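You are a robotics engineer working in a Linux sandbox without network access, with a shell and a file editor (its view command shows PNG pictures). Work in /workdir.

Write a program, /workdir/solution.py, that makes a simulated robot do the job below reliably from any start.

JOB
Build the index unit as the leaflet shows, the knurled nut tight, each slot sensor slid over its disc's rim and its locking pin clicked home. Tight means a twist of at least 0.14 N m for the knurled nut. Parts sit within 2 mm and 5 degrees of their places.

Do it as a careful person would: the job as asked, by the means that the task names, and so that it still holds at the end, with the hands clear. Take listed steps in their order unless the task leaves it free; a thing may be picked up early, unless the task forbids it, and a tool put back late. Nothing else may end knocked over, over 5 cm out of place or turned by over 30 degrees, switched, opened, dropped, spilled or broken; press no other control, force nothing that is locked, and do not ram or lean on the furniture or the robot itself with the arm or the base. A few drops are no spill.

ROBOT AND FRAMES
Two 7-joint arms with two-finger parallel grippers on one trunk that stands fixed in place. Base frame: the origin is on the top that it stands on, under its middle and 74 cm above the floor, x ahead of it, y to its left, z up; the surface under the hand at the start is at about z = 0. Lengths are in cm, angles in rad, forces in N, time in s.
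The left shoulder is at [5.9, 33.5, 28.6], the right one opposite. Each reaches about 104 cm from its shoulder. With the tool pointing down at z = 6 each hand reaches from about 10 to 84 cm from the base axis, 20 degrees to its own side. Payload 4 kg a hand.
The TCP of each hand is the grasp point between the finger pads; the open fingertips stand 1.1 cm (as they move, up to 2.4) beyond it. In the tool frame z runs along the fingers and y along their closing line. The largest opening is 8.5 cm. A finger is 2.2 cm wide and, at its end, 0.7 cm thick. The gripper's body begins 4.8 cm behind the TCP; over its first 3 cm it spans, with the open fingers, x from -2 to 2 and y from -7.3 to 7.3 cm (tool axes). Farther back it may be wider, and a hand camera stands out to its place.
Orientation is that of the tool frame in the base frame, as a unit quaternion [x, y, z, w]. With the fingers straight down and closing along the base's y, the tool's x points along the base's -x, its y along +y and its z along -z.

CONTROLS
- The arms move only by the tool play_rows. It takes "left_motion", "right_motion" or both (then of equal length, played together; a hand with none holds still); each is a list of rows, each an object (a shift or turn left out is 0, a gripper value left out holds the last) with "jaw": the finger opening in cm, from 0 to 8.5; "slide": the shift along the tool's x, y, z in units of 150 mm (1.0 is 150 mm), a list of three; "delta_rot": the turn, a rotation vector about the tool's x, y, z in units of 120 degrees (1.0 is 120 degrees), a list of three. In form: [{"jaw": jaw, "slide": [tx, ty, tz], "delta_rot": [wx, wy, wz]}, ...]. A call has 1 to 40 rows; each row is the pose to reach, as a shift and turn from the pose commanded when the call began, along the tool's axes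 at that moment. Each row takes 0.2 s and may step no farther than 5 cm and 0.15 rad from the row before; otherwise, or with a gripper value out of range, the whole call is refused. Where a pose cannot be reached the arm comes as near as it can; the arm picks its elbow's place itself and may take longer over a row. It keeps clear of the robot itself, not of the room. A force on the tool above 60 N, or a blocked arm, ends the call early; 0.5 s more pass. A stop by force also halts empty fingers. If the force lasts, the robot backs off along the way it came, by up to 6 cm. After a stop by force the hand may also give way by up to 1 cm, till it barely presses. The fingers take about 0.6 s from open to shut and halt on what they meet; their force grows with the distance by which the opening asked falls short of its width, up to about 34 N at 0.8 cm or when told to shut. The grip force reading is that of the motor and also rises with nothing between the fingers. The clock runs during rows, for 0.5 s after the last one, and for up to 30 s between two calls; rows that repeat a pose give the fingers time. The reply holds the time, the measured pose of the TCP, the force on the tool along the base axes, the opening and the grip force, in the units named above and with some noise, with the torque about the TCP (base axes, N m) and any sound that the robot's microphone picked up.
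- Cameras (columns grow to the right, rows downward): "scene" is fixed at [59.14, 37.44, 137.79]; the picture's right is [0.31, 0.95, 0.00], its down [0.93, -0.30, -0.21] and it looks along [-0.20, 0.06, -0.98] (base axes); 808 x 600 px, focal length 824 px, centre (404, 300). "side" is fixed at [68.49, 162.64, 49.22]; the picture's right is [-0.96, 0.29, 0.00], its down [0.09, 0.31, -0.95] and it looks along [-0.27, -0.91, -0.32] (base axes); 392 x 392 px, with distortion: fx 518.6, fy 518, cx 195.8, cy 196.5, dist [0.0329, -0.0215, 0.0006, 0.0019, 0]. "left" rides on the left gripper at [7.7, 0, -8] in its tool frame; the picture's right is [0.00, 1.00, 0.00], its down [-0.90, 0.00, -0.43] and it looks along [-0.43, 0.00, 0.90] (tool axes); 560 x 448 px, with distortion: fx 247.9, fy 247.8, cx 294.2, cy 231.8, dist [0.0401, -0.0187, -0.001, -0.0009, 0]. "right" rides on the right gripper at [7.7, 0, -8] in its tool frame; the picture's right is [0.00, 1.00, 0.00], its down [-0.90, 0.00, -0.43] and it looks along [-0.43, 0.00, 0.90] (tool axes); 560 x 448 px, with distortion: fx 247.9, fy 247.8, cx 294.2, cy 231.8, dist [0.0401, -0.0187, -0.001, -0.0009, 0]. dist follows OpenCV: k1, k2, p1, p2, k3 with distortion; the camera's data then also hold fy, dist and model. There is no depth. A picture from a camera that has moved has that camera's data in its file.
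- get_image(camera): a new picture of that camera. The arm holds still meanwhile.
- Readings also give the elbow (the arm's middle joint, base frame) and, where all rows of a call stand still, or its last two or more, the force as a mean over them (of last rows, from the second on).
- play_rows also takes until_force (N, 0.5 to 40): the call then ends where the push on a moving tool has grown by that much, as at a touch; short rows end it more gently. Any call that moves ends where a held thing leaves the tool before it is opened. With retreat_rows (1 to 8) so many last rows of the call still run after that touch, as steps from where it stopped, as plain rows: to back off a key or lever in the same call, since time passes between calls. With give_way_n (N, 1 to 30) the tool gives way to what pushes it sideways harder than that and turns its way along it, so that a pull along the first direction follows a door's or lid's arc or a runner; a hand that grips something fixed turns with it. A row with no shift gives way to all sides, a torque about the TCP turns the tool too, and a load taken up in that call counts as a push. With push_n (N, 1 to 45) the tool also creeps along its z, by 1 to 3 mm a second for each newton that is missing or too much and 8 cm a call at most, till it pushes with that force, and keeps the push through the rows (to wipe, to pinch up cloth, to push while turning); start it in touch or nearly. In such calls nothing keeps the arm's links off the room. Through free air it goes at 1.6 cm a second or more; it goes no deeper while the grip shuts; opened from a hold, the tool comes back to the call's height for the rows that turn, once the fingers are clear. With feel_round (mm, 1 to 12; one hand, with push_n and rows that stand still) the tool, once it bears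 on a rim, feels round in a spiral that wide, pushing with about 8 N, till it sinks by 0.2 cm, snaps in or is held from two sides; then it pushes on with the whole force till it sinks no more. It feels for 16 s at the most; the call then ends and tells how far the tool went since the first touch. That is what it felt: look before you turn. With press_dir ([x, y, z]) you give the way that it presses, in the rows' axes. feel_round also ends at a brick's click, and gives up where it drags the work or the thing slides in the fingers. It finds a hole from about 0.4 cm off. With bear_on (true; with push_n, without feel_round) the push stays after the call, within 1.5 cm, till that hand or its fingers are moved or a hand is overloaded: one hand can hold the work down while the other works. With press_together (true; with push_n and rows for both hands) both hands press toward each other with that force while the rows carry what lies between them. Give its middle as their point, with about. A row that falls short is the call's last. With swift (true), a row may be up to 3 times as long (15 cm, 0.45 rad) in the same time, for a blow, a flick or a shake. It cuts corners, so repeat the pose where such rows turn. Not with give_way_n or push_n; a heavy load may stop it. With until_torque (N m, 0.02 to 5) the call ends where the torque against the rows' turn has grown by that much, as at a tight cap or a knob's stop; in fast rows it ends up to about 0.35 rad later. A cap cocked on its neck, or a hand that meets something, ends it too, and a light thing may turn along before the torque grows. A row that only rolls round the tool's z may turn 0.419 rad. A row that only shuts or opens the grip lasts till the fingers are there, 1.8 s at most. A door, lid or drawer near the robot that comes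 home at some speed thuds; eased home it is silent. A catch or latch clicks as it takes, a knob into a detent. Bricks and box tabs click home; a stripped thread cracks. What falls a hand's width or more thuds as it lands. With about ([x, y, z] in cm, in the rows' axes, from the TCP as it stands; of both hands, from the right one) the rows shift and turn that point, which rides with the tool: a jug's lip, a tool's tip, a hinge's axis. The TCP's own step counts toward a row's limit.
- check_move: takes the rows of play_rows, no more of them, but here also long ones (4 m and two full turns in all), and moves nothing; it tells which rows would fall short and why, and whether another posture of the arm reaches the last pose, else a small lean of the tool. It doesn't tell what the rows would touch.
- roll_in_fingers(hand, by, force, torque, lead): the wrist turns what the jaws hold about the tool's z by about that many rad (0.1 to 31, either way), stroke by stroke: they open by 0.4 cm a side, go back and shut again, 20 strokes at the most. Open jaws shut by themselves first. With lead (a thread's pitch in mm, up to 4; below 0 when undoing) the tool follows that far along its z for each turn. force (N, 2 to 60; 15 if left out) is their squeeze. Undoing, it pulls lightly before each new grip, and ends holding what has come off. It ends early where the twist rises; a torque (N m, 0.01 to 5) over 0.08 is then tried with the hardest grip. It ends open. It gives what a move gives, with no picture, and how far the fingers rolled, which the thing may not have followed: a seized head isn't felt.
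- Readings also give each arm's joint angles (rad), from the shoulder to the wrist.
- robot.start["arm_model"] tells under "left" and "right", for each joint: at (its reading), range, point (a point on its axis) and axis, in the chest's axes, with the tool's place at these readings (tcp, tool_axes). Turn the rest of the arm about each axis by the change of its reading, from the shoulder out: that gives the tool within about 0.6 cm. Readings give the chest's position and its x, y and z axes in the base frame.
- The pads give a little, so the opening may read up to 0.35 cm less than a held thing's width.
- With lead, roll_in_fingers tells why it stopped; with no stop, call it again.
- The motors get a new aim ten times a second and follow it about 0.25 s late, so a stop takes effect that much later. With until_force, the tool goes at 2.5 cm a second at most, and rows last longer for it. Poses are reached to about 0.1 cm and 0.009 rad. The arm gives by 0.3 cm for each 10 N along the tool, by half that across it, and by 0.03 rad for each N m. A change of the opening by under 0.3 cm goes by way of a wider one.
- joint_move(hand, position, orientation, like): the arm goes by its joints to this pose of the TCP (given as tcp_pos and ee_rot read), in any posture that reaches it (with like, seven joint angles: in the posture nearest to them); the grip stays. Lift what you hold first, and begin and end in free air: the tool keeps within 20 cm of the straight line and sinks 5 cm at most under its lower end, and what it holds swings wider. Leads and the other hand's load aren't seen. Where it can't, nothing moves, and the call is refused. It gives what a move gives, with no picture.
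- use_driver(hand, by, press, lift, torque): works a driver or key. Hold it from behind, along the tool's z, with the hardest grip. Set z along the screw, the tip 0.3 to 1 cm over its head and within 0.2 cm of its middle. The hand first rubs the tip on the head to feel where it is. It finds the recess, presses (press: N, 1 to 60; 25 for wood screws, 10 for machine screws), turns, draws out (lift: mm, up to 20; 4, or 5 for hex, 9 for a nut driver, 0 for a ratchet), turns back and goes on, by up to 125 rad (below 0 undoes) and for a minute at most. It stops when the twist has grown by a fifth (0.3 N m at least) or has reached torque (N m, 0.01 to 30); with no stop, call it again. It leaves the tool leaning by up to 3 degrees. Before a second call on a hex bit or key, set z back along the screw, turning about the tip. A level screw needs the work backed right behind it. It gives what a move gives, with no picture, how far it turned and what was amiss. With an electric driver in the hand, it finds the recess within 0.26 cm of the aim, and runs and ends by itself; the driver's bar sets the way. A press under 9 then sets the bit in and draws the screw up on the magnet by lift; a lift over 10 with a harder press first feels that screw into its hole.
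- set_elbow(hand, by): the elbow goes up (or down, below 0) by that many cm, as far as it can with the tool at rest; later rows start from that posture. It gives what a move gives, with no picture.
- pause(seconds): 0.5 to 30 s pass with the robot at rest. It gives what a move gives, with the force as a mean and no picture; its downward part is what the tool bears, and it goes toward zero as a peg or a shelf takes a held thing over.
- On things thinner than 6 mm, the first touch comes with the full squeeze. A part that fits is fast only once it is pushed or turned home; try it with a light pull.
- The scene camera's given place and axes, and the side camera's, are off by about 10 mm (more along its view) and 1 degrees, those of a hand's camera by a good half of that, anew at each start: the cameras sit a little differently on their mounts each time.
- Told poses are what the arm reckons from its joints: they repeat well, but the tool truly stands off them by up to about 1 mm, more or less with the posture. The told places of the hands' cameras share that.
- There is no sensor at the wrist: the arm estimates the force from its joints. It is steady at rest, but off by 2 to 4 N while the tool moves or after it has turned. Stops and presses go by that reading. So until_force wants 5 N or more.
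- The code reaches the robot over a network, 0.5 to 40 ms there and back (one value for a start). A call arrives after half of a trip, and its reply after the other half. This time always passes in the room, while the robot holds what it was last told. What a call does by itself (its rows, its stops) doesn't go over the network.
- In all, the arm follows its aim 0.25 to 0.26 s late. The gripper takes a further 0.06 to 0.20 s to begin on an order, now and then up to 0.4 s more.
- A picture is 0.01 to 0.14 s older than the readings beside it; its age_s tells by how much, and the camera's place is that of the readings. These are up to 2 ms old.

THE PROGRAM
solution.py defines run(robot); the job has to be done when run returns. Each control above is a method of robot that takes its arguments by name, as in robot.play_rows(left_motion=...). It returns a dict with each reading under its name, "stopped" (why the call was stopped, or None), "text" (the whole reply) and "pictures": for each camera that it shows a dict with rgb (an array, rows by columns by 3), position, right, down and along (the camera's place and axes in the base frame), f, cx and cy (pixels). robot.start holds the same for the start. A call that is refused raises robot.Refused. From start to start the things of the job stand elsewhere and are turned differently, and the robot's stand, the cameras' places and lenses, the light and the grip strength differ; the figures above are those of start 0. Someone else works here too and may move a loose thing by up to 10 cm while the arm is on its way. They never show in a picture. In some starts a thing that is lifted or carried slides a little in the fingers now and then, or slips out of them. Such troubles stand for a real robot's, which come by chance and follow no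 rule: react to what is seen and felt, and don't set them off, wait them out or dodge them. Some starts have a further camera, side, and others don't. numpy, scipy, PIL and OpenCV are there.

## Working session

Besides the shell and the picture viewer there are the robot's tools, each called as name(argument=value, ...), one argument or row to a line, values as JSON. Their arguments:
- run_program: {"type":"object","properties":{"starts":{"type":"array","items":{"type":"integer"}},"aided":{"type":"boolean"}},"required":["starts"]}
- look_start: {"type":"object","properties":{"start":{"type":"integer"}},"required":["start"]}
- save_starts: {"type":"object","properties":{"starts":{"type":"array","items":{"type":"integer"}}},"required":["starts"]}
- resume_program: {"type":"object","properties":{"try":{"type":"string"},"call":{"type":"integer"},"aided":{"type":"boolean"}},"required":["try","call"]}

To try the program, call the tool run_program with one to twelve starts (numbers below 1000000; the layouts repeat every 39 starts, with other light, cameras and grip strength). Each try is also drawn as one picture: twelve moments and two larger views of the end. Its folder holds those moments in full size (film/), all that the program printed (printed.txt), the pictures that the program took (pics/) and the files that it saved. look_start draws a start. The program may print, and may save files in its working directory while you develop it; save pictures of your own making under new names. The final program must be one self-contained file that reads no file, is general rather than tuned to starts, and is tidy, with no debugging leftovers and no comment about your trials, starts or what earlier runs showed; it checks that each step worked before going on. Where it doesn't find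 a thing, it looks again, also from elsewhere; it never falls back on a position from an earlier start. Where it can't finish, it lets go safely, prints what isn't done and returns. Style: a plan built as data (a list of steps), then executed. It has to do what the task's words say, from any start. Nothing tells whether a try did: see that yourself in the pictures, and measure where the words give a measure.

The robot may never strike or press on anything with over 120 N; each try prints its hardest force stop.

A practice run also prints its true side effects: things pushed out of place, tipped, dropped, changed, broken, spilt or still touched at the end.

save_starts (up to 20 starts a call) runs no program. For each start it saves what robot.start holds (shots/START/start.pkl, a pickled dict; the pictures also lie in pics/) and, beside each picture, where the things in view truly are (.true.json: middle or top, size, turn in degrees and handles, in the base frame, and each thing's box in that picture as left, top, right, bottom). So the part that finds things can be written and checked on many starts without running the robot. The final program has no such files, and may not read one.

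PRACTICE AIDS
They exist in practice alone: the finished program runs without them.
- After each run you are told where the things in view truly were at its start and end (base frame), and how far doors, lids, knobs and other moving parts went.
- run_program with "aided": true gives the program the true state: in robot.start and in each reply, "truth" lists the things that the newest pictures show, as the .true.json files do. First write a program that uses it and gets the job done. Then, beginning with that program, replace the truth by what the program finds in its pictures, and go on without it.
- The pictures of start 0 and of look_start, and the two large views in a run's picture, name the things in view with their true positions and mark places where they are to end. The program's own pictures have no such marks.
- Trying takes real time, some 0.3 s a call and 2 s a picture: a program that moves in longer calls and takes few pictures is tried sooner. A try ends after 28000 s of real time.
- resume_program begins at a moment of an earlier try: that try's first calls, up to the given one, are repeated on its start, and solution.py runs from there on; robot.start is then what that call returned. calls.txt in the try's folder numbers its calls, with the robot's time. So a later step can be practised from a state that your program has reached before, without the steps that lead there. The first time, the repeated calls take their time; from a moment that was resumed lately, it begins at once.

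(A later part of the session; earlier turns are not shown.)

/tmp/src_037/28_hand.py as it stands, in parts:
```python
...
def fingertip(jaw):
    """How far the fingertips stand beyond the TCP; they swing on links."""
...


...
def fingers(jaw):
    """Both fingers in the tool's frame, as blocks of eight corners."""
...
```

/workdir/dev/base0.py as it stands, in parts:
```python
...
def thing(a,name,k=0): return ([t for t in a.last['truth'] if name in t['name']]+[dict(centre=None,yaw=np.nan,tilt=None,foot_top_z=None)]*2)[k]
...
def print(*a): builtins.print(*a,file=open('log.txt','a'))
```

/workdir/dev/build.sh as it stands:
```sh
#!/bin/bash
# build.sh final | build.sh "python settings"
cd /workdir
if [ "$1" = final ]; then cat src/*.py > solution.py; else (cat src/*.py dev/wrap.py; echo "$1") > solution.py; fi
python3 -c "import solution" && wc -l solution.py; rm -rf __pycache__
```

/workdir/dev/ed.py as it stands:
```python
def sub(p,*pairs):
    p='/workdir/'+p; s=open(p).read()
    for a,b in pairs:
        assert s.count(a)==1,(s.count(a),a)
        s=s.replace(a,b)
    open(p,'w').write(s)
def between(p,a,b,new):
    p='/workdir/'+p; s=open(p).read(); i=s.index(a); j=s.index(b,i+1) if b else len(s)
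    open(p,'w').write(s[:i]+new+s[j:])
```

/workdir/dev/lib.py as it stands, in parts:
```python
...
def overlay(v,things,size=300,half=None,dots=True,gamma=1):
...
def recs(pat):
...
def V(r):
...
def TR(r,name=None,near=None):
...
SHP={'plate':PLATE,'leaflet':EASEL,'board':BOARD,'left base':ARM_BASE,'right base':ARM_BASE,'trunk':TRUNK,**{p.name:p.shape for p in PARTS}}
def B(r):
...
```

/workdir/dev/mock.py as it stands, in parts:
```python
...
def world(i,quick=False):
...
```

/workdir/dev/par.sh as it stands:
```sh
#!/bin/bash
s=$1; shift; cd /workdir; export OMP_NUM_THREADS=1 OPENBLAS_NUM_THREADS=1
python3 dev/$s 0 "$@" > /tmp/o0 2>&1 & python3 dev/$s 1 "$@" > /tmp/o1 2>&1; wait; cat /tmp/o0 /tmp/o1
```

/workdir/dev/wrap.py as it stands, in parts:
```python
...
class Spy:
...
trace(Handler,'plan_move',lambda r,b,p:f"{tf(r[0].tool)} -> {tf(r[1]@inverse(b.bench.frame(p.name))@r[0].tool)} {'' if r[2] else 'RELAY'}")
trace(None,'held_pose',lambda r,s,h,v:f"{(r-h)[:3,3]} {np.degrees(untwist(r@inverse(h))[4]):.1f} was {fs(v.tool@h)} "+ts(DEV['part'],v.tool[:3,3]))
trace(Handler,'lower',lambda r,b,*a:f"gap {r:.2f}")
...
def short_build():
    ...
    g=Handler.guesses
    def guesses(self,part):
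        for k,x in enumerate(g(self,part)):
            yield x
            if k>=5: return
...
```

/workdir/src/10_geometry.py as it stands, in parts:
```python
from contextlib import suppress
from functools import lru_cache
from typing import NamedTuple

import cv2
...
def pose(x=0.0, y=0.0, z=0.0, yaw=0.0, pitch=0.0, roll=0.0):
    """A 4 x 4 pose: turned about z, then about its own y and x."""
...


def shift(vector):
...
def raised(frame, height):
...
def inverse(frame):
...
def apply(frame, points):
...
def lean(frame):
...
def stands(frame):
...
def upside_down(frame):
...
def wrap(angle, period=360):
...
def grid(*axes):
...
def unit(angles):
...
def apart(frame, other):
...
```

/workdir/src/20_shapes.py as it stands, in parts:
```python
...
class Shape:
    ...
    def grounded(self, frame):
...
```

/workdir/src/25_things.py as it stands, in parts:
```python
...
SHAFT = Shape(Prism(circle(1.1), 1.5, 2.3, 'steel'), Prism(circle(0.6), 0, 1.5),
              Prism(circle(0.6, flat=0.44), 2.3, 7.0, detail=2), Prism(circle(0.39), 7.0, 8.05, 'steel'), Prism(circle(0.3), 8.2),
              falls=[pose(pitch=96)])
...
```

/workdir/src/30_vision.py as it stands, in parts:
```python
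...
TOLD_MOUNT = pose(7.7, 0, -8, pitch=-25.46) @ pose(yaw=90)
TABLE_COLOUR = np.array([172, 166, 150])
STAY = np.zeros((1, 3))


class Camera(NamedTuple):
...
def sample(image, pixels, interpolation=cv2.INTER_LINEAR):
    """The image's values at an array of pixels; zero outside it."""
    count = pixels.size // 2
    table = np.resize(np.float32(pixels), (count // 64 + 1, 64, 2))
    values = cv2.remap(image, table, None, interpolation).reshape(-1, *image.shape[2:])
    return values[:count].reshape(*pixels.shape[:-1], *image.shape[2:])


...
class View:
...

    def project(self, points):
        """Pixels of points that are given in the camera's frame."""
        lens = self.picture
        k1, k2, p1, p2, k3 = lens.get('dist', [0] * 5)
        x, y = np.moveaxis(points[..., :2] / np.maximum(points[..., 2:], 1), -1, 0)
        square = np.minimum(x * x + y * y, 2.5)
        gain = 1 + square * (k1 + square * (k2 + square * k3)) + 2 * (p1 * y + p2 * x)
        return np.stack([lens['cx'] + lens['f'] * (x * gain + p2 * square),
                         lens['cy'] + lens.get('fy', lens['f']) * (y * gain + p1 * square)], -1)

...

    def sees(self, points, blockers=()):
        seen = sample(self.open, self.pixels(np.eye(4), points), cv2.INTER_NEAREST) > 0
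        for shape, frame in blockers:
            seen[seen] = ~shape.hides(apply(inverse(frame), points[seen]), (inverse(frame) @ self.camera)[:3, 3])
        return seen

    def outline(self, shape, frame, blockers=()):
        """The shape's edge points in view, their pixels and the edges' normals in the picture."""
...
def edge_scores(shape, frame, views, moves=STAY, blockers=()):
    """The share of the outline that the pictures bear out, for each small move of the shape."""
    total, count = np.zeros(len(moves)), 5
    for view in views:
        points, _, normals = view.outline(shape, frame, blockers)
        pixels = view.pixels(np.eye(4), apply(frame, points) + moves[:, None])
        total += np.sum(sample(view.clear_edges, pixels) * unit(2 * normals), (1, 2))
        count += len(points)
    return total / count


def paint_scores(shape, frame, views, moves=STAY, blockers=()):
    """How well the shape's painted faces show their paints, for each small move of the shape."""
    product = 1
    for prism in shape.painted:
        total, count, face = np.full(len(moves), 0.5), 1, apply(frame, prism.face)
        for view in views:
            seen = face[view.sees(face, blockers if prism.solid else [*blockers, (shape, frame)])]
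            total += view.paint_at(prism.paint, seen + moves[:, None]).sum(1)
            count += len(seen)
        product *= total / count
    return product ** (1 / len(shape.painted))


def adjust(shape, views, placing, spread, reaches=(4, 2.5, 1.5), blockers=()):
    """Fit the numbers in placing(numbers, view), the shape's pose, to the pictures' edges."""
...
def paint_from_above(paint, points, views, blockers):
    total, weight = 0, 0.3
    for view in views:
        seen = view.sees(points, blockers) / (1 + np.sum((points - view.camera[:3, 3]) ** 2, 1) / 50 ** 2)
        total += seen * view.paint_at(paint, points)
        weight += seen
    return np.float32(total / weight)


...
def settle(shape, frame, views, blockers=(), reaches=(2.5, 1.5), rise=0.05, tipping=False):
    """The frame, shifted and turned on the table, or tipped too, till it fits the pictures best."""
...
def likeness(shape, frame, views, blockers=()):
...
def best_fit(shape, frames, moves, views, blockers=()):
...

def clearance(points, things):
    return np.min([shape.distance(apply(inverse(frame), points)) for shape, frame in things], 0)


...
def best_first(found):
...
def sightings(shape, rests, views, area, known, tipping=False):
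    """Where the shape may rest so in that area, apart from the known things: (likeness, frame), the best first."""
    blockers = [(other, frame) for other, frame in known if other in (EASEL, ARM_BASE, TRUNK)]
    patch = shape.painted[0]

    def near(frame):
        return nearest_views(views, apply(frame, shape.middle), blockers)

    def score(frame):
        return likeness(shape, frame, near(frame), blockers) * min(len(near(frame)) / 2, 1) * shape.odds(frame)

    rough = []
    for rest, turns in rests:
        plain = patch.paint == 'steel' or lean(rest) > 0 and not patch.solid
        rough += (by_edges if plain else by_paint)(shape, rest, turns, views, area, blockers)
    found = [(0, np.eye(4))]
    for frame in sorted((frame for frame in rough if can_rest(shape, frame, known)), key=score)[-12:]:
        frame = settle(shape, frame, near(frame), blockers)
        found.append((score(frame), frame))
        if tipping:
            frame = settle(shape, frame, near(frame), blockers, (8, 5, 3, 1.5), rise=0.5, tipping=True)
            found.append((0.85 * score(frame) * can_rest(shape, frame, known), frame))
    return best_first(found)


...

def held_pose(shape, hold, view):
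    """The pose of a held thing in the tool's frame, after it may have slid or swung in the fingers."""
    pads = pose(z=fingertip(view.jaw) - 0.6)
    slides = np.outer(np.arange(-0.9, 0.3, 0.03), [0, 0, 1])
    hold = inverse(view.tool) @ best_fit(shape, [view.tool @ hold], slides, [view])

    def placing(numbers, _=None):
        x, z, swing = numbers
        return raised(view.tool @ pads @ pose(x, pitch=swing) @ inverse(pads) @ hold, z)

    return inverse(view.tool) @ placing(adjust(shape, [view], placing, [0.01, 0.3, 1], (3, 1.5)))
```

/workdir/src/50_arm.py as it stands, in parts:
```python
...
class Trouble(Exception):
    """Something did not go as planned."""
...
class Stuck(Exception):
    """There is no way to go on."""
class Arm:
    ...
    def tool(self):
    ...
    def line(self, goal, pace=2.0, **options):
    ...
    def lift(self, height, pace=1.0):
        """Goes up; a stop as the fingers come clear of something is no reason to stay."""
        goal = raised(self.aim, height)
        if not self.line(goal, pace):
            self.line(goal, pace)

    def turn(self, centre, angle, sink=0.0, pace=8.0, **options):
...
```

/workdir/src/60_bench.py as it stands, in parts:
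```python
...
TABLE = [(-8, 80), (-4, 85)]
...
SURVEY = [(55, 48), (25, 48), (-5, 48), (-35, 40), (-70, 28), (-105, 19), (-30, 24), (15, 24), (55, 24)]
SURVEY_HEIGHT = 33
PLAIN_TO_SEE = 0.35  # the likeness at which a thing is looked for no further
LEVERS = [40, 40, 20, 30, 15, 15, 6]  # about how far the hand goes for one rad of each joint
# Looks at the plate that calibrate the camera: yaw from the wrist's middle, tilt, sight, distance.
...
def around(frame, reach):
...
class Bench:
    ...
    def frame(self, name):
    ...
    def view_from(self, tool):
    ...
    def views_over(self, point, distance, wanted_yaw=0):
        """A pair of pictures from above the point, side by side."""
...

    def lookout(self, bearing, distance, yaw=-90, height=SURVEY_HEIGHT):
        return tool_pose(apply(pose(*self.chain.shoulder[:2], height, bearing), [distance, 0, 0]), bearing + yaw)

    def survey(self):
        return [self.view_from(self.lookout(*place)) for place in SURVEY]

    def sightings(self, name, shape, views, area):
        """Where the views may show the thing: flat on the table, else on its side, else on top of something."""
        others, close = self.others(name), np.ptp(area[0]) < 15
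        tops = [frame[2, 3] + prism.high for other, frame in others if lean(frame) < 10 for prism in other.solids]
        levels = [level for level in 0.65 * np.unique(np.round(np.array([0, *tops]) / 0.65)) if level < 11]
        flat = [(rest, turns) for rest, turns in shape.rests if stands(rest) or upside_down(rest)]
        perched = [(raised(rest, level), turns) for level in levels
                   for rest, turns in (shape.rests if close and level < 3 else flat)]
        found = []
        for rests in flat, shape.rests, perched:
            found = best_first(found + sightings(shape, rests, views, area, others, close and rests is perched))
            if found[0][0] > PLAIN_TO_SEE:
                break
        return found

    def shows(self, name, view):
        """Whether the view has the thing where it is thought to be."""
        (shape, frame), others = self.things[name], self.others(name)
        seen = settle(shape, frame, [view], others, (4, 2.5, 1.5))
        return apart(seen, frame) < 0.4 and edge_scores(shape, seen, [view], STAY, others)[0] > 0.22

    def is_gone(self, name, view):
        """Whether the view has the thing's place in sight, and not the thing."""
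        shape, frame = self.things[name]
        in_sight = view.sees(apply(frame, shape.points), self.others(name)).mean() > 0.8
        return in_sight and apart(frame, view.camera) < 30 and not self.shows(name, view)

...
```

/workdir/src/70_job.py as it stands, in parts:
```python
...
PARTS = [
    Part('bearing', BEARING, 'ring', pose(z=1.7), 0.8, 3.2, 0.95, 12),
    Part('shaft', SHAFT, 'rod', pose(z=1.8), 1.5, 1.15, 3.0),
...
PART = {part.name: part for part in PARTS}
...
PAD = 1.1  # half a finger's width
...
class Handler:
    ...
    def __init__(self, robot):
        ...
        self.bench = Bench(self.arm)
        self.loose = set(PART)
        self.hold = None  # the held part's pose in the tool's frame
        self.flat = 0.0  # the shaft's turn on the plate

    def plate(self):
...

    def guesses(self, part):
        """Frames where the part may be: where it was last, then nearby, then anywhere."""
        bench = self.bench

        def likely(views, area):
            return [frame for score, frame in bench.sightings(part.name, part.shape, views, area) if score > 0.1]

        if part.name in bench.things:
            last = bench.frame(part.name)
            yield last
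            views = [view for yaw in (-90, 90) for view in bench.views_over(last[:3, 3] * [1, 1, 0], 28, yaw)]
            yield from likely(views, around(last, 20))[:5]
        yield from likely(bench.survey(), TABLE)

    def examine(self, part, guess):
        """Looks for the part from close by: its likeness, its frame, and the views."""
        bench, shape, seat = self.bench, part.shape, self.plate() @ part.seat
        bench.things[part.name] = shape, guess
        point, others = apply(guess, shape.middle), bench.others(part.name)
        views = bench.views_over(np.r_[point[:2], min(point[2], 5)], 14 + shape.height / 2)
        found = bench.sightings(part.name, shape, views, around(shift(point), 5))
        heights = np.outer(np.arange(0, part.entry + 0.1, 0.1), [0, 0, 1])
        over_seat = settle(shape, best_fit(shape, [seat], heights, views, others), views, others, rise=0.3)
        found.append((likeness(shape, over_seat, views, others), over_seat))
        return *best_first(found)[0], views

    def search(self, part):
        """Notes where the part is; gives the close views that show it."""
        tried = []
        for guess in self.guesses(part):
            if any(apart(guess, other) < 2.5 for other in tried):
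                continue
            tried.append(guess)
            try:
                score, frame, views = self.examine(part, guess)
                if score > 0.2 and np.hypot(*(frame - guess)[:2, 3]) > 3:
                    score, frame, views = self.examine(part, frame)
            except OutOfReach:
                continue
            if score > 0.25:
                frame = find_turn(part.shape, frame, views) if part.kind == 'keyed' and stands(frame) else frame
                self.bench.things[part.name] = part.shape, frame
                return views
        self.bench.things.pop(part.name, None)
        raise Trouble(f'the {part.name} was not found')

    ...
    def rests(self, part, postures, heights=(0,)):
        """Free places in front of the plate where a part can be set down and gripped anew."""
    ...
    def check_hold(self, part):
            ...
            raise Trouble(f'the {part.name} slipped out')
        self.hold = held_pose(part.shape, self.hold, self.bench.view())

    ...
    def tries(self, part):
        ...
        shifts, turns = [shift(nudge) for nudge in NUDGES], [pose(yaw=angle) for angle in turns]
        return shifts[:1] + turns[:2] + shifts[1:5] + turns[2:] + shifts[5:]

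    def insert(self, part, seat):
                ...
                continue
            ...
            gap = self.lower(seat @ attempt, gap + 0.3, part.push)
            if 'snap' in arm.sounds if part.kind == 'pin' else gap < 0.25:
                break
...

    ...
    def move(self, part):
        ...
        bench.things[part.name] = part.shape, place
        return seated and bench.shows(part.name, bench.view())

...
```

```bash
cd /workdir && cat > dev/t25.py <<'E'
from lib import *
R=[r for r in recs('045_start5') if r['part']=='shaft']
vs=[V(R[0]),V(R[1])]; t=TR(R[0]); print(t['centre'])
F=pose(*t['centre'][:2],0,30)@SHAFT.rests[1][0]; moves=grid(*[np.arange(-5,5,.25)]*2,[0])
def T(f,n=10):
    t0=time.time()
    for _ in range(n): r=f()
    print('%.1f ms'%((time.time()-t0)*1000/n)); return r
a=T(lambda:edge_scores(SHAFT,F,vs,moves)); T(lambda:edge_scores(SHAFT,F,vs)); print(len(vs[0].outline(SHAFT,F)[0]))
def es(shape,frame,views,moves=STAY,blockers=()):
    total,count=np.zeros(len(moves)),5
    for view in views:
        points,_,normals=view.outline(shape,frame,blockers)
        x,y,z=np.float32(apply(inverse(view.camera)@frame,points).T[:,None])+np.float32(moves@view.camera[:3,:3]).T[...,None]
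        lens=view.picture; k1,k2,p1,p2,k3=lens['dist']
        z=np.maximum(z,1); x=x/z; y=y/z
        square=np.minimum(x*x+y*y,2.5)
        gain=1+square*(k1+square*(k2+square*k3))+2*(p1*y+p2*x)
        u,v=lens['cx']+lens['f']*(x*gain+p2*square),lens['cy']+lens['fy']*(y*gain+p1*square)
        total+=cv2.remap(view.clear_edges,u,v,1).reshape(len(moves),-1)@np.float32(unit(2*normals)).ravel()
        count+=len(points)
    return total/count
b=T(lambda:es(SHAFT,F,vs,moves)); print(np.abs(a-b).max(),vs[0].clear_edges.dtype)
E
OMP_NUM_THREADS=1 OPENBLAS_NUM_THREADS=1 python3 dev/t25.py
```

```text
[43.5, 46.4, 1.6]
34.4 ms
2.2 ms
212Traceback (most recent call last):
  File "/workdir/dev/t25.py", line 23, in <module>
    b=T(lambda:es(SHAFT,F,vs,moves)); print(np.abs(a-b).max(),vs[0].clear_edges.dtype)
  File "/workdir/dev/t25.py", line 7, in T
    for _ in range(n): r=f()
                         ~^^
  File "/workdir/dev/t25.py", line 23, in <lambda>
    b=T(lambda:es(SHAFT,F,vs,moves)); print(np.abs(a-b).max(),vs[0].clear_edges.dtype)
               ~~^^^^^^^^^^^^^^^^^^
  File "/workdir/dev/t25.py", line 20, in es
    total+=cv2.remap(view.clear_edges,u,v,1).reshape(len(moves),-1)@np.float32(unit(2*normals)).ravel()
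           ~~~~~~~~~^^^^^^^^^^^^^^^^^^^^^^^^
cv2.error: OpenCV(4.12.0) /io/opencv/modules/imgproc/src/imgwarp.cpp:1821: error: (-215:Assertion failed) ((map1.type() == CV_32FC2 || map1.type() == CV_16SC2) && map2.empty()) || (map1.type() == CV_32FC1 && map2.type() == CV_32FC1) in function 'remap'
```

```bash
cd /workdir && python3 - <<'E'
import pickle,sys
sys.path.insert(0,'dev')
from lib import *
r=recs('045_start5')[0]; print({k:type(v).__name__ for k,v in r['pic'].items()})
E
sed -i "s/=lens\['dist'\]/=map(float,lens['dist'])/" dev/t25.py; OMP_NUM_THREADS=1 OPENBLAS_NUM_THREADS=1 python3 dev/t25.py
```

```text
{'position': 'ndarray', 'right': 'ndarray', 'down': 'ndarray', 'along': 'ndarray', 'f': 'float', 'cx': 'float', 'cy': 'float', 'fy': 'float', 'dist': 'ndarray', 'model': 'str', 'age_s': 'float'}
[43.5, 46.4, 1.6]
41.1 ms
2.3 ms
212
15.3 ms
7.877085511089066e-05 float32
```

```bash
cd /workdir && cp -r src /tmp/src_1015 && python3 - <<'E'
exec(open('dev/ed.py').read())
between('src/30_vision.py','    def project(self, points):','    def sees(self',
'''    def project(self, x, y, z):
        """Pixels of points that are given in the camera's frame."""
        lens, depth = self.picture, np.maximum(z, 1)
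        k1, k2, p1, p2, k3 = map(float, lens.get('dist', [0] * 5))
        x, y = x / depth, y / depth
        square = np.minimum(x * x + y * y, 2.5)
        gain = 1 + square * (k1 + square * (k2 + square * k3)) + 2 * (p1 * y + p2 * x)
        return np.stack([lens['cx'] + lens['f'] * (x * gain + p2 * square),
                         lens['cy'] + lens.get('fy', lens['f']) * (y * gain + p1 * square)], -1)

    def pixels(self, frame, points):
        return self.project(*apply(inverse(self.camera) @ frame, points).T)

    def moved_pixels(self, points, moves):
        """One row of pixels for each move of the points."""
        points, moves = apply(inverse(self.camera), points), moves @ self.camera[:3, :3]
        return self.project(*np.add(points.T[:, None], moves.T[..., None], dtype=np.float32, order='C'))

    def paint_at(self, paint, points, moves=STAY):
        return sample(self.paints[paint], self.moved_pixels(points, moves)) / 255

''')
sub('src/30_vision.py',
('''        pixels = view.pixels(np.eye(4), apply(frame, points) + moves[:, None])
        total += np.sum(sample(view.clear_edges, pixels) * unit(2 * normals), (1, 2))
''','''        edges = sample(view.clear_edges, view.moved_pixels(apply(frame, points), moves))
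        total += np.tensordot(edges, np.float32(unit(2 * normals)))
'''),
('view.paint_at(prism.paint, seen + moves[:, None])','view.paint_at(prism.paint, seen, moves)'),
('total += seen * view.paint_at(paint, points)','total += seen * view.paint_at(paint, points)[0]'),
('''    table = np.resize(np.float32(pixels), (count // 64 + 1, 64, 2))
''','''    table = np.zeros((count // 64 + 1, 64, 2), np.float32)
    table.ravel()[:pixels.size] = pixels.ravel()
'''))
E
OMP_NUM_THREADS=1 OPENBLAS_NUM_THREADS=1 python3 dev/t25.py
```

```text
[43.5, 46.4, 1.6]
15.0 ms
2.3 ms
212
16.7 ms
0.0 float32
```

```bash
cd /workdir && python3 - <<'E'
exec(open('dev/ed.py').read())
sub('src/30_vision.py',
('''def clearance(points, things):''','''def settle_askew(shape, frame, views, blockers):
    """The frame, fitted to a thing that may have caught on something and leans."""
    middle = apply(frame, shape.middle)
    frames = [pose(*middle, 0, *tip) @ shift(-middle) @ frame for tip in grid(*[range(-16, 17, 8)] * 2)]
    frame = best_fit(shape, frames, grid(*[np.linspace(-0.3, 0.3, 9)] * 2, [-0.3, 0, 0.3]), views, blockers)
    return settle(shape, frame, views, blockers, (5, 3, 1.5), rise=0.3, tipping=True)


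def clearance(points, things):'''),
("frame = settle(shape, frame, near(frame), blockers, (8, 5, 3, 1.5), rise=0.5, tipping=True)\n            found.append((0.85 *","frame = settle_askew(shape, frame, near(frame), blockers)\n            found.append((ODDS_ASKEW *"),
("STAY = np.zeros((1, 3))\n","STAY = np.zeros((1, 3))\nODDS_ASKEW = 0.85  # what a fit is worth that was free to lean\n"))
between('src/60_bench.py','    def sightings(self','    def shows(self',
'''    def sightings(self, name, shape, views, area):
        """Ever longer lists of where the views may show the thing.

        It is taken to be flat on the table, then on its side, then on top of something, then leaning on it."""
        others, close = self.others(name), np.ptp(area[0]) < 15
        tops = [frame[2, 3] + prism.high for other, frame in others if lean(frame) < 10 for prism in other.solids]
        levels = [level for level in 0.65 * np.unique(np.round(np.array([0, *tops]) / 0.65)) if level < 11]
        flat = [(rest, turns) for rest, turns in shape.rests if stands(rest) or upside_down(rest)]
        perched = [(raised(rest, level), turns) for level in levels
                   for rest, turns in (shape.rests if level < (3 if close else 1.5) else flat)]
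        leaning = [(shape.grounded(pose(pitch=pitch) @ rest), 60)
                   for rest, _ in shape.rests for pitch in (-36, -20, -10, 10, 20, 36) if close]
        found = []
        for rests, tipping in (flat, False), (shape.rests, False), (perched, close), (leaning, close):
            found = best_first(found + sightings(shape, rests, views, area, others, tipping))
            yield found

''')
E
cat > dev/t26.py <<'E'
# close views on fallen parts, all stages; up to 4 views of the same state
from lib import *
cases={}
for pat in sys.argv[2].split(','):
  for f in sorted(glob.glob(f'/workdir/runs/{pat}/views.pkl')):
    R=recs(f.split('/')[-2])
    for a in R:
        t=a['part'] and TR(a)
        if t and a['who'] and a['who'][-1] in('examine','pick') and (t['tilt']>5 or t['foot_top_z'][0]>.4) and t['centre'][2]>0:
            C=a['tool']@TOLD_MOUNT
            if C[2,3]<28 and np.linalg.norm(C[:2,3]-t['centre'][:2])<11:
                c=cases.setdefault((a['run'],tuple(t['centre'])),(t,[]))[1]
                if all(apart(C,q['tool']@TOLD_MOUNT)>4 for q in c): c.append(a)
ims=[]
for k,(t,c) in enumerate([x for x in cases.values() if len(x[1])>1 and (len(sys.argv)<4 or x[1][0]['part'] in sys.argv[3])]):
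    if k%2!=int(sys.argv[1]): continue
    a=c[0]; b=B(a); n=a['part']; S=SHP[n]; vs=[V(q) for q in c[:4]]; t0=time.time(); o=''
    err=lambda F:apply(F,S.middle+[.95*('sensor' in n),0,0])-t['centre']
    for found in b.sightings(n,S,vs,around(shift(np.array(t['centre'])+[1.1,-.9,0]),5)):
        s,F=found[0]; o+=' | %.0f e%.1f l%.0f'%(100*s,np.linalg.norm(err(F)),lean(F))
    print(a['run'][1:3]+'_'+a['run'][9:],n,len(vs),'t',t['tilt'],'z',t['centre'][2],o,'%.0fs'%(time.time()-t0),flush=True)
    ims.append(overlay(vs[0],[(S,F)],size=160))
pickle.dump(ims,open(f'/tmp/ims{sys.argv[1]}.pkl','wb'))
E
time timeout 570 dev/par.sh t26.py '045*,041*'
```

```text
45_14 shaft 4 t 96 z 2.4  | 8 e3.5 l0 | 8 e3.5 l0 | 39 e0.2 l96 | 39 e0.2 l96 46s
45_3 shaft 4 t 90 z 1.6  | 8 e2.8 l0 | 17 e2.0 l96 | 20 e1.1 l74 | 21 e1.1 l116 57s
45_5 shaft 4 t 78 z 1.6  | 9 e2.5 l0 | 9 e2.5 l0 | 28 e0.0 l76 | 30 e0.1 l76 55s
45_9 shaft 2 t 96 z 0.9  | 10 e6.9 l0 | 36 e0.2 l96 | 36 e0.2 l96 | 36 e0.2 l96 38s
45_9 tall sensor 4 t 94 z 2.9  | 21 e2.3 l0 | 21 e2.3 l0 | 61 e0.3 l94 | 61 e0.3 l94 40s
41_2 nut 2 t 90 z 1.3  | 25 e0.8 l180 | 28 e0.5 l90 | 31 e0.5 l87 | 41 e0.1 l93 7s
41_2 tall sensor 3 t 90 z 1.0  | 8 e4.4 l0 | 53 e0.1 l90 | 53 e0.1 l90 | 53 e0.1 l90 52s
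41_7 shaft 4 t 109 z 1.7  | 8 e3.0 l0 | 20 e1.0 l96 | 36 e0.1 l109 | 40 e0.2 l106 66s
41_8 short sensor 3 t 123 z 1.1  | 13 e1.8 l0 | 63 e0.1 l124 | 63 e0.1 l124 | 63 e0.1 l124 39s
41_8 short sensor 3 t 123 z 1.1  | 9 e1.9 l0 | 61 e0.1 l124 | 61 e0.1 l124 | 61 e0.1 l124 31s
41_8 short sensor 3 t 123 z 1.1  | 8 e2.4 l0 | 60 e0.1 l124 | 60 e0.1 l124 | 60 e0.1 l124 33s
41_8 short sensor 2 t 123 z 1.1  | 19 e2.2 l0 | 68 e0.0 l124 | 68 e0.0 l124 | 68 e0.0 l124 25s
41_8 short sensor 3 t 123 z 1.1  | 9 e2.4 l0 | 67 e0.1 l124 | 67 e0.1 l124 | 67 e0.1 l124 37s
41_8 short sensor 3 t 123 z 1.1  | 10 e2.4 l0 | 69 e0.0 l124 | 69 e0.0 l124 | 69 e0.0 l124 38s
45_29 bearing 4 t 140 z 1.6  | 33 e0.9 l0 | 33 e0.9 l0 | 60 e0.1 l39 | 71 e0.1 l36 31s
45_31 shaft 2 t 109 z 1.7  | 14 e2.9 l0 | 16 e1.0 l96 | 23 e5.8 l96 | 39 e0.2 l106 29s
45_9 shaft 4 t 96 z 0.9  | 7 e3.7 l0 | 38 e0.2 l96 | 38 e0.2 l96 | 38 e0.2 l96 58s
45_9 pulley 3 t 90 z 1.9  | 16 e1.0 l0 | 56 e0.1 l90 | 59 e0.2 l90 | 59 e0.2 l90 10s
41_2 nut 4 t 180 z 0.7  | 68 e0.0 l180 | 68 e0.0 l180 | 68 e0.0 l180 | 68 e0.0 l180 13s
41_2 tall sensor 4 t 102 z 1.8  | 8 e4.5 l0 | 43 e0.8 l90 | 51 e0.1 l101 | 51 e0.1 l101 55s
41_2 first pin 4 t 88 z 0.7  | 8 e1.7 l0 | 41 e0.1 l88 | 41 e0.1 l88 | 41 e0.1 l88 14s
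41_7 shaft 2 t 97 z 0.9  | 22 e3.2 l0 | 33 e0.2 l96 | 33 e0.2 l96 | 37 e2.4 l132 37s
41_8 short sensor 3 t 123 z 1.1  | 11 e2.0 l0 | 64 e0.0 l124 | 64 e0.0 l124 | 64 e0.0 l124 32s
41_8 short sensor 3 t 123 z 1.1  | 12 e2.0 l0 | 59 e0.0 l124 | 59 e0.0 l124 | 59 e0.0 l124 40s
41_8 short sensor 3 t 123 z 1.1  | 16 e1.9 l0 | 66 e0.0 l124 | 66 e0.0 l124 | 66 e0.0 l124 37s
41_8 short sensor 3 t 123 z 1.1  | 4 e1.8 l0 | 63 e0.1 l124 | 63 e0.1 l124 | 63 e0.1 l124 34s
41_8 short sensor 2 t 123 z 1.1  | 24 e2.1 l0 | 70 e0.1 l124 | 70 e0.1 l124 | 70 e0.1 l124 27s
real	9m28.794s
user	16m19.227s
sys	0m3.304s
```

```bash
cd /workdir && python3 - <<'E'
exec(open('dev/ed.py').read())
between('src/30_vision.py','def held_pose(',None,
'''def held_pose(shape, hold, view, broad):
    """The pose of a held thing in the tool's frame, after it may have slid or swung in the fingers.

    One picture tells a large swing only of a broad thing."""
    pads = view.tool @ pose(z=fingertip(view.jaw) - 0.6)
    slides = np.outer(np.arange(-0.9, 0.3 + 0.6 * broad, 0.03), [0, 0, 1])

    def moved(frame, x, z, swing):
        return raised(pads @ pose(x, pitch=swing) @ inverse(pads) @ frame, z)

    def fit(swings, spread):
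        rough = best_fit(shape, [moved(view.tool @ hold, 0, 0, swing) for swing in swings], slides, [view])
        frame = moved(rough, *adjust(shape, [view], lambda numbers, _: moved(rough, *numbers), spread, (3, 1.5)))
        return edge_scores(shape, frame, [view])[0], inverse(view.tool) @ frame

    score, steady = fit([0], [0.01, 0.3, 1])
    free_score, swung = fit(range(-18, 19, 2), [0.05, 0.3, 5])
    return swung if broad and free_score > score + 0.06 else steady
''')
sub('src/10_geometry.py',('from functools import lru_cache\n','from functools import lru_cache\nfrom itertools import cycle\n'))
sub('src/50_arm.py',
('''        """Goes up; a stop as the fingers come clear of something is no reason to stay."""
        goal = raised(self.aim, height)
        if not self.line(goal, pace):
            self.line(goal, pace)
''','''        """Goes up and clear, in spite of a stop on the way. Only a free hand stands where the arm aims."""
        goal = raised(self.aim, height)
        if not self.line(goal, pace):
            self.line(goal, pace)
        self.aim = self.tool()
'''))
sub('src/60_bench.py',
("PLAIN_TO_SEE = 0.35  # the likeness at which a thing is looked for no further\n",
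 "FAINT, FAIR, PLAIN, BEYOND_DOUBT = 0.1, 0.24, 0.33, 0.5  # how like a thing something is in the pictures\n"),
('''    def is_gone(self''','''    def sits_square(self, name, view):
        """Whether the view has the thing in its place, and not caught on an edge."""
        (shape, frame), others = self.things[name], self.others(name)
        fits = settle(shape, frame, [view], others, (4, 2.5, 1.5), rise=0.3), settle_askew(shape, frame, [view], others)
        square, askew = [edge_scores(shape, fit, [view], STAY, others)[0] for fit in fits]
        return self.shows(name, view) and square > askew - 0.28

    def is_gone(self'''))
between('src/70_job.py','    def guesses(self','    def search(self',
'''    def guesses(self, part):
        """Frames where the part may be: where it was last, then nearby, then anywhere."""
        bench = self.bench

        def likely(views, area, most):
            for found in bench.sightings(part.name, part.shape, views, area):
                yield from [frame for score, frame in found if score > FAIR][:most]
            yield from [frame for score, frame in found if score > FAINT][:most]

        if part.name in bench.things:
            last = bench.frame(part.name)
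            yield last
            views = [view for yaw in (-90, 90) for view in bench.views_over(last[:3, 3] * [1, 1, 0], 28, yaw)]
            yield from likely(views, around(last, 20), 5)
        yield from likely(bench.survey(), TABLE, 20)

    def over_seat(self, part, views):
        """How well the views show the part on its way into its seat, upright or caught askew."""
        shape, others = part.shape, self.bench.others(part.name)
        heights = np.outer(np.arange(0, part.entry + 0.1, 0.1), [0, 0, 1])
        upright = best_fit(shape, [self.plate() @ part.seat], heights, views, others)
        upright = settle(shape, upright, views, others, rise=0.3)
        askew = settle_askew(shape, upright, views, others)
        return [(odds * likeness(shape, frame, views, others), frame) for odds, frame in ((1, upright), (0.7, askew))]

    def examine(self, part, guess):
        """Looks for the part from close by: its likeness, its frame, and the views.

        It takes a second pair of views unless, at the first look, the part plainly stands there."""
        bench, point = self.bench, apply(guess, part.shape.middle)
        bench.things[part.name] = part.shape, guess
        first_look = part.name not in self.examined
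        self.examined.add(part.name)
        views, area = [], around(shift(point), 5)
        for side in 0, next(self.sides):
            views += bench.views_over(np.r_[point[:2], min(point[2], 5)], 14 + part.shape.height / 2, side)
            stages = bench.sightings(part.name, part.shape, views, area)
            score, frame = next(stages)[0]
            if score > PLAIN and first_look and apart(frame, guess) < 0.6:
                return score, frame, views
        found = [(score, frame)] + self.over_seat(part, views)
        while best_first(found)[0][0] < BEYOND_DOUBT and (more := next(stages, None)):
            found += more
        return *best_first(found)[0], views

''')
sub('src/70_job.py',
("if score > 0.2 and np.hypot","if score > 0.8 * FAIR and np.hypot"),
("            if score > 0.25:\n","            if score > FAIR:\n"),
("        self.loose = set(PART)\n","        self.loose, self.examined = set(PART), set()\n        self.sides = cycle([90, -90, 60, -120, 120, -60])  # the hand's yaws for second looks\n"),
("held_pose(part.shape, self.hold, self.bench.view())","held_pose(part.shape, self.hold, self.bench.view(), part.width > 2 * PAD)"),
("shifts[:1] + turns[:2] + shifts[1:5] + turns[2:]","shifts[:1] + turns[:2] + shifts[:5] + turns[2:]"),
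("else gap < 0.25:","else gap < 0.45:"),
("0.8, 3.2, 0.95, 12)","0.8, 3.2, 0.95)"),
("return seated and bench.shows(part.name, bench.view())","return seated and bench.sits_square(part.name, bench.view())"))
sub('dev/wrap.py',("lambda r,s,h,v:f","lambda r,s,h,v,b:f"))
E
cat > dev/t27.py <<'E'
# sits_square and held_pose on the recorded views
from lib import *
runs=sorted(glob.glob('/workdir/runs/0[34]*/views.pkl'))
runs=[r.split('/')[-2] for r in runs if r.split('/')[-2][:3] in('040','041','045')]
for pat in runs[int(sys.argv[1])::2]:
    R=[r for r in recs(pat) if r['who']]; out=[]
    for r in R:
        n=r['part']
        if r['who'][-1]=='move' and not B(r).sits_square(n,V(r)): out.append(f"NOT {n} {TR(r)['tilt']}")
        if r['who'][-1]=='check_hold' and PART[n].width>2.2:
            v=V(r); F=v.tool@held_pose(SHP[n],r['hold'],v,True); t=TR(r); e=apply(F,SHP[n].middle)-t['centre']
            if abs(lean(F)-t['tilt'])>2 or np.abs(e).max()>.2: out.append(f"{n[:3]} {t['tilt']}:{lean(F):.0f} {e.round(1)}")
    print(pat[:3],pat[9:],' | '.join(out[:8]),len(out),flush=True)
E
dev/par.sh t27.py
```

```text
040 13  0
041 17  0
041 29 NOT bearing 15 1
041 31  0
041 7 NOT shaft 109 1
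045 14 NOT bearing 16 1
045 3  0
045 5 bea 3:1 [-0.  0.  0.] | bea 3:1 [-0.  -0.   0.1] 2
040 35  0
041 2 nut 0:0 [ 0.  -0.  -0.2] 1
041 30  0
041 37  0
041 8  0
045 29  0
045 31  0
045 9 pul 33:33 [ 0.  -0.1 -0.2] 1
```

```bash
cd /workdir && python3 - <<'E'
exec(open('dev/ed.py').read())
between('src/70_job.py','        def likely(views','    def over_seat(self',
'''        def likely(views, area):
            for found in bench.sightings(part.name, part.shape, views, area):
                yield from [frame for score, frame in found[:6] if score > FAIR]
            yield from [frame for score, frame in found[:6] if score > FAINT]

        if part.name in bench.things:
            last = bench.frame(part.name)
            yield last
            with suppress(OutOfReach):
                views = [view for yaw in (-90, 90) for view in bench.views_over(last[:3, 3] * [1, 1, 0], 28, yaw)]
                yield from likely(views, around(last, 20))
        for yaw in 90, -90:
            yield from likely(bench.survey(yaw), TABLE)

''')
sub('src/70_job.py',("        self.bench.things.pop(part.name, None)\n        raise Trouble(f'the {part.name} was not found')","        raise Stuck(f'the {part.name} was not found')"))
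sub('src/60_bench.py',('''    def survey(self):
        return [self.view_from(self.lookout(*place)) for place in SURVEY]''','''    def survey(self, yaw=-90):
        return [self.view_from(self.lookout(*place, yaw)) for place in SURVEY]'''),
("def lookout(self, bearing, distance, yaw=-90,","def lookout(self, bearing, distance, yaw,"))
E
cat dev/mock.py | head -60
```

```text
from lib import *
import lib
class R:
    Refused=KeyError
    def __init__(s,i): s.start=pickle.load(open(f'/workdir/shots/{i}/start.pkl','rb')); s.n=0
    def play_rows(s): pass
    joint_move=play_rows
def call(self,control,goal,**k):
    self.aim=goal; self.robot.n+=1; self.reply=dict(self.reply); self.top=max(getattr(self,'top',0),goal[2,3])
    self.q=np.array(k['like']) if 'like' in k else self.chain.solve(goal,getattr(self,'q',None)); return True
Arm.call=call; Arm.view=lambda *a:None
def grip(self,j): self.reply['left_gripper_width']=j
Arm.grip=grip
def joints(s):
    q=s.chain.solve(s.aim,getattr(s,'q',None)); return s.chain.solve(s.aim) if q is None else q
Arm.joints=joints
def tl(F): return int(round(np.degrees(np.arcsin(-F[2,0]))))
def world(i,quick=False):
    b=Builder(R(i)); B=b.bench; L=layout(i); g=lambda n:[t for t in L if t['name']==n]
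    b.make_room(); quick or B.survey()
    bd=g('shaft board')[0]; P=pose(36,33.2,0,-135) if i in(26,35) else pose(bd['centre'][0]+10.9,bd['centre'][1]+18,0,-135)
    lf=(g('index unit leaflet')+[dict(centre=[62,26],yaw=-135)])[0]
    B.things.update(plate=(PLATE,P),leaflet=(EASEL,pose(*lf['centre'][:2],0,lf['yaw'])@pose(0,-9.65,.4,roll=60)))
    if i==35: B.things['leaflet']=EASEL,pose(49.19,22.93,.4,-141.4,roll=60)
    n=quick or len([B.view_from(t) for t in [B.vantage(P[:3,3],*l) for l in CALIBRATION] if B.can_stand(t)])
    B.things['board']=BOARD,true_frame(bd)@pose(-.4)
    for p in PARTS:
        ts=g(NAMES.get(p.name,p.name))
        if len(ts)<=(p.name=='second pin'): continue
        t=ts[p.name=='second pin']; F=true_frame(t)
        if t['tilt']>45: F=pose(*t['centre'][:2],0,t['yaw']+90)@pose(-1.8,0,.66,pitch=88)
        B.things[p.name]=p.shape,F
    return b,n
def one(b,p,moves=True):
    B=b.bench; o=''
    for rep in range(4):
        F=B.frame(p.name); b.arm.top=0
        if moves: B.views_over(apply(F,p.shape.middle),14+p.shape.height/2)
        try: (g,w,op),pl,d=b.plan_move(p)
        except Trouble: raise Trouble(o+'NOGRIP')
        hold=inverse(g)@F; o+="n"*int(op-w<1)+f"{tl(g)}"+('' if stands(F) else f'>{tl(pl@inverse(hold))}')+('' if p.kind!='sensor' else 'x%.0f'%(10*(inverse(F)@g@pose(z=fingertip(w)-PAD))[0,3]))+('' if d else f'R{lean(pl):.0f}z{p.shape.heights(pl).min():.1f},'.replace('R0z0.0','R').replace('R0z-0.0','R'))
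        up=lambda T,F:raised(T,apply(F,p.shape.points)[:,2].max()+5-T[2,3])
        if moves:
            b.arm.grip(op); B.travel(up(g,F)); b.arm.line(g); b.arm.grip(w); del B.things[p.name]; b.hold=hold; b.arm.top=0
            b.carry(p,raised(pl@pose(RUN_IN*(d and p.kind=='sensor')),p.entry*d)); o+=f'^{b.arm.top:.0f}'*bool(b.arm.top>34)
            b.arm.grip(w+1); b.arm.line(up(pl@inverse(hold),pl))
        if 1<lean(pl)<76 and abs(lean(pl)-lean(F))>2: pl=pose(*pl[:2,3],0,heading(pl[:,0]))
        B.things[p.name]=p.shape,raised(pl,-.75*(p.kind=='nut')) if d else p.shape.grounded(pl)
        if d: return o
    raise Trouble(o+'LOOP')
if __name__=='__main__':
  for i in map(int,sys.argv[1:]):
    t0=time.time(); b,n=world(i); out=[]
    for p in PARTS:
        if p.name not in b.bench.things: out.append('?'); b.bench.things[p.name]=p.shape,b.plate()@p.seat; continue
        if p.name=='pulley': b.flat=(i*77)%360
        try: out.append(one(b,p))
        except Trouble as e: out.append(f'[{p.name}:{e}]'); b.bench.load=b.bench.load[:0]; b.bench.things[p.name]=p.shape,b.plate()@p.seat; b.arm.line(tool_pose([40,45,30],180)); b.arm.q=None
    print(i,f'c{n}',*out,f'{time.time()-t0:.0f}s',flush=True)
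```

```bash
cd /workdir && cat > /tmp/m.py <<'E'
import sys; sys.path.insert(0,'/workdir/dev')
from mock import *
for i in 0,26,35,31:
    b,n=world(i,True)
    for yaw in 90,-90:
        try: b.bench.survey(yaw); print(i,yaw,'ok')
        except Trouble as e: print(i,yaw,e,b.arm.aim[:3,3])
E
python3 /tmp/m.py; dev/build.sh "ATTEMPTS=4"
```

```text
0 90 ok
0 -90 ok
26 90 ok
26 -90 ok
35 90 ok
35 -90 ok
31 90 ok
31 -90 ok
1716 solution.py
```

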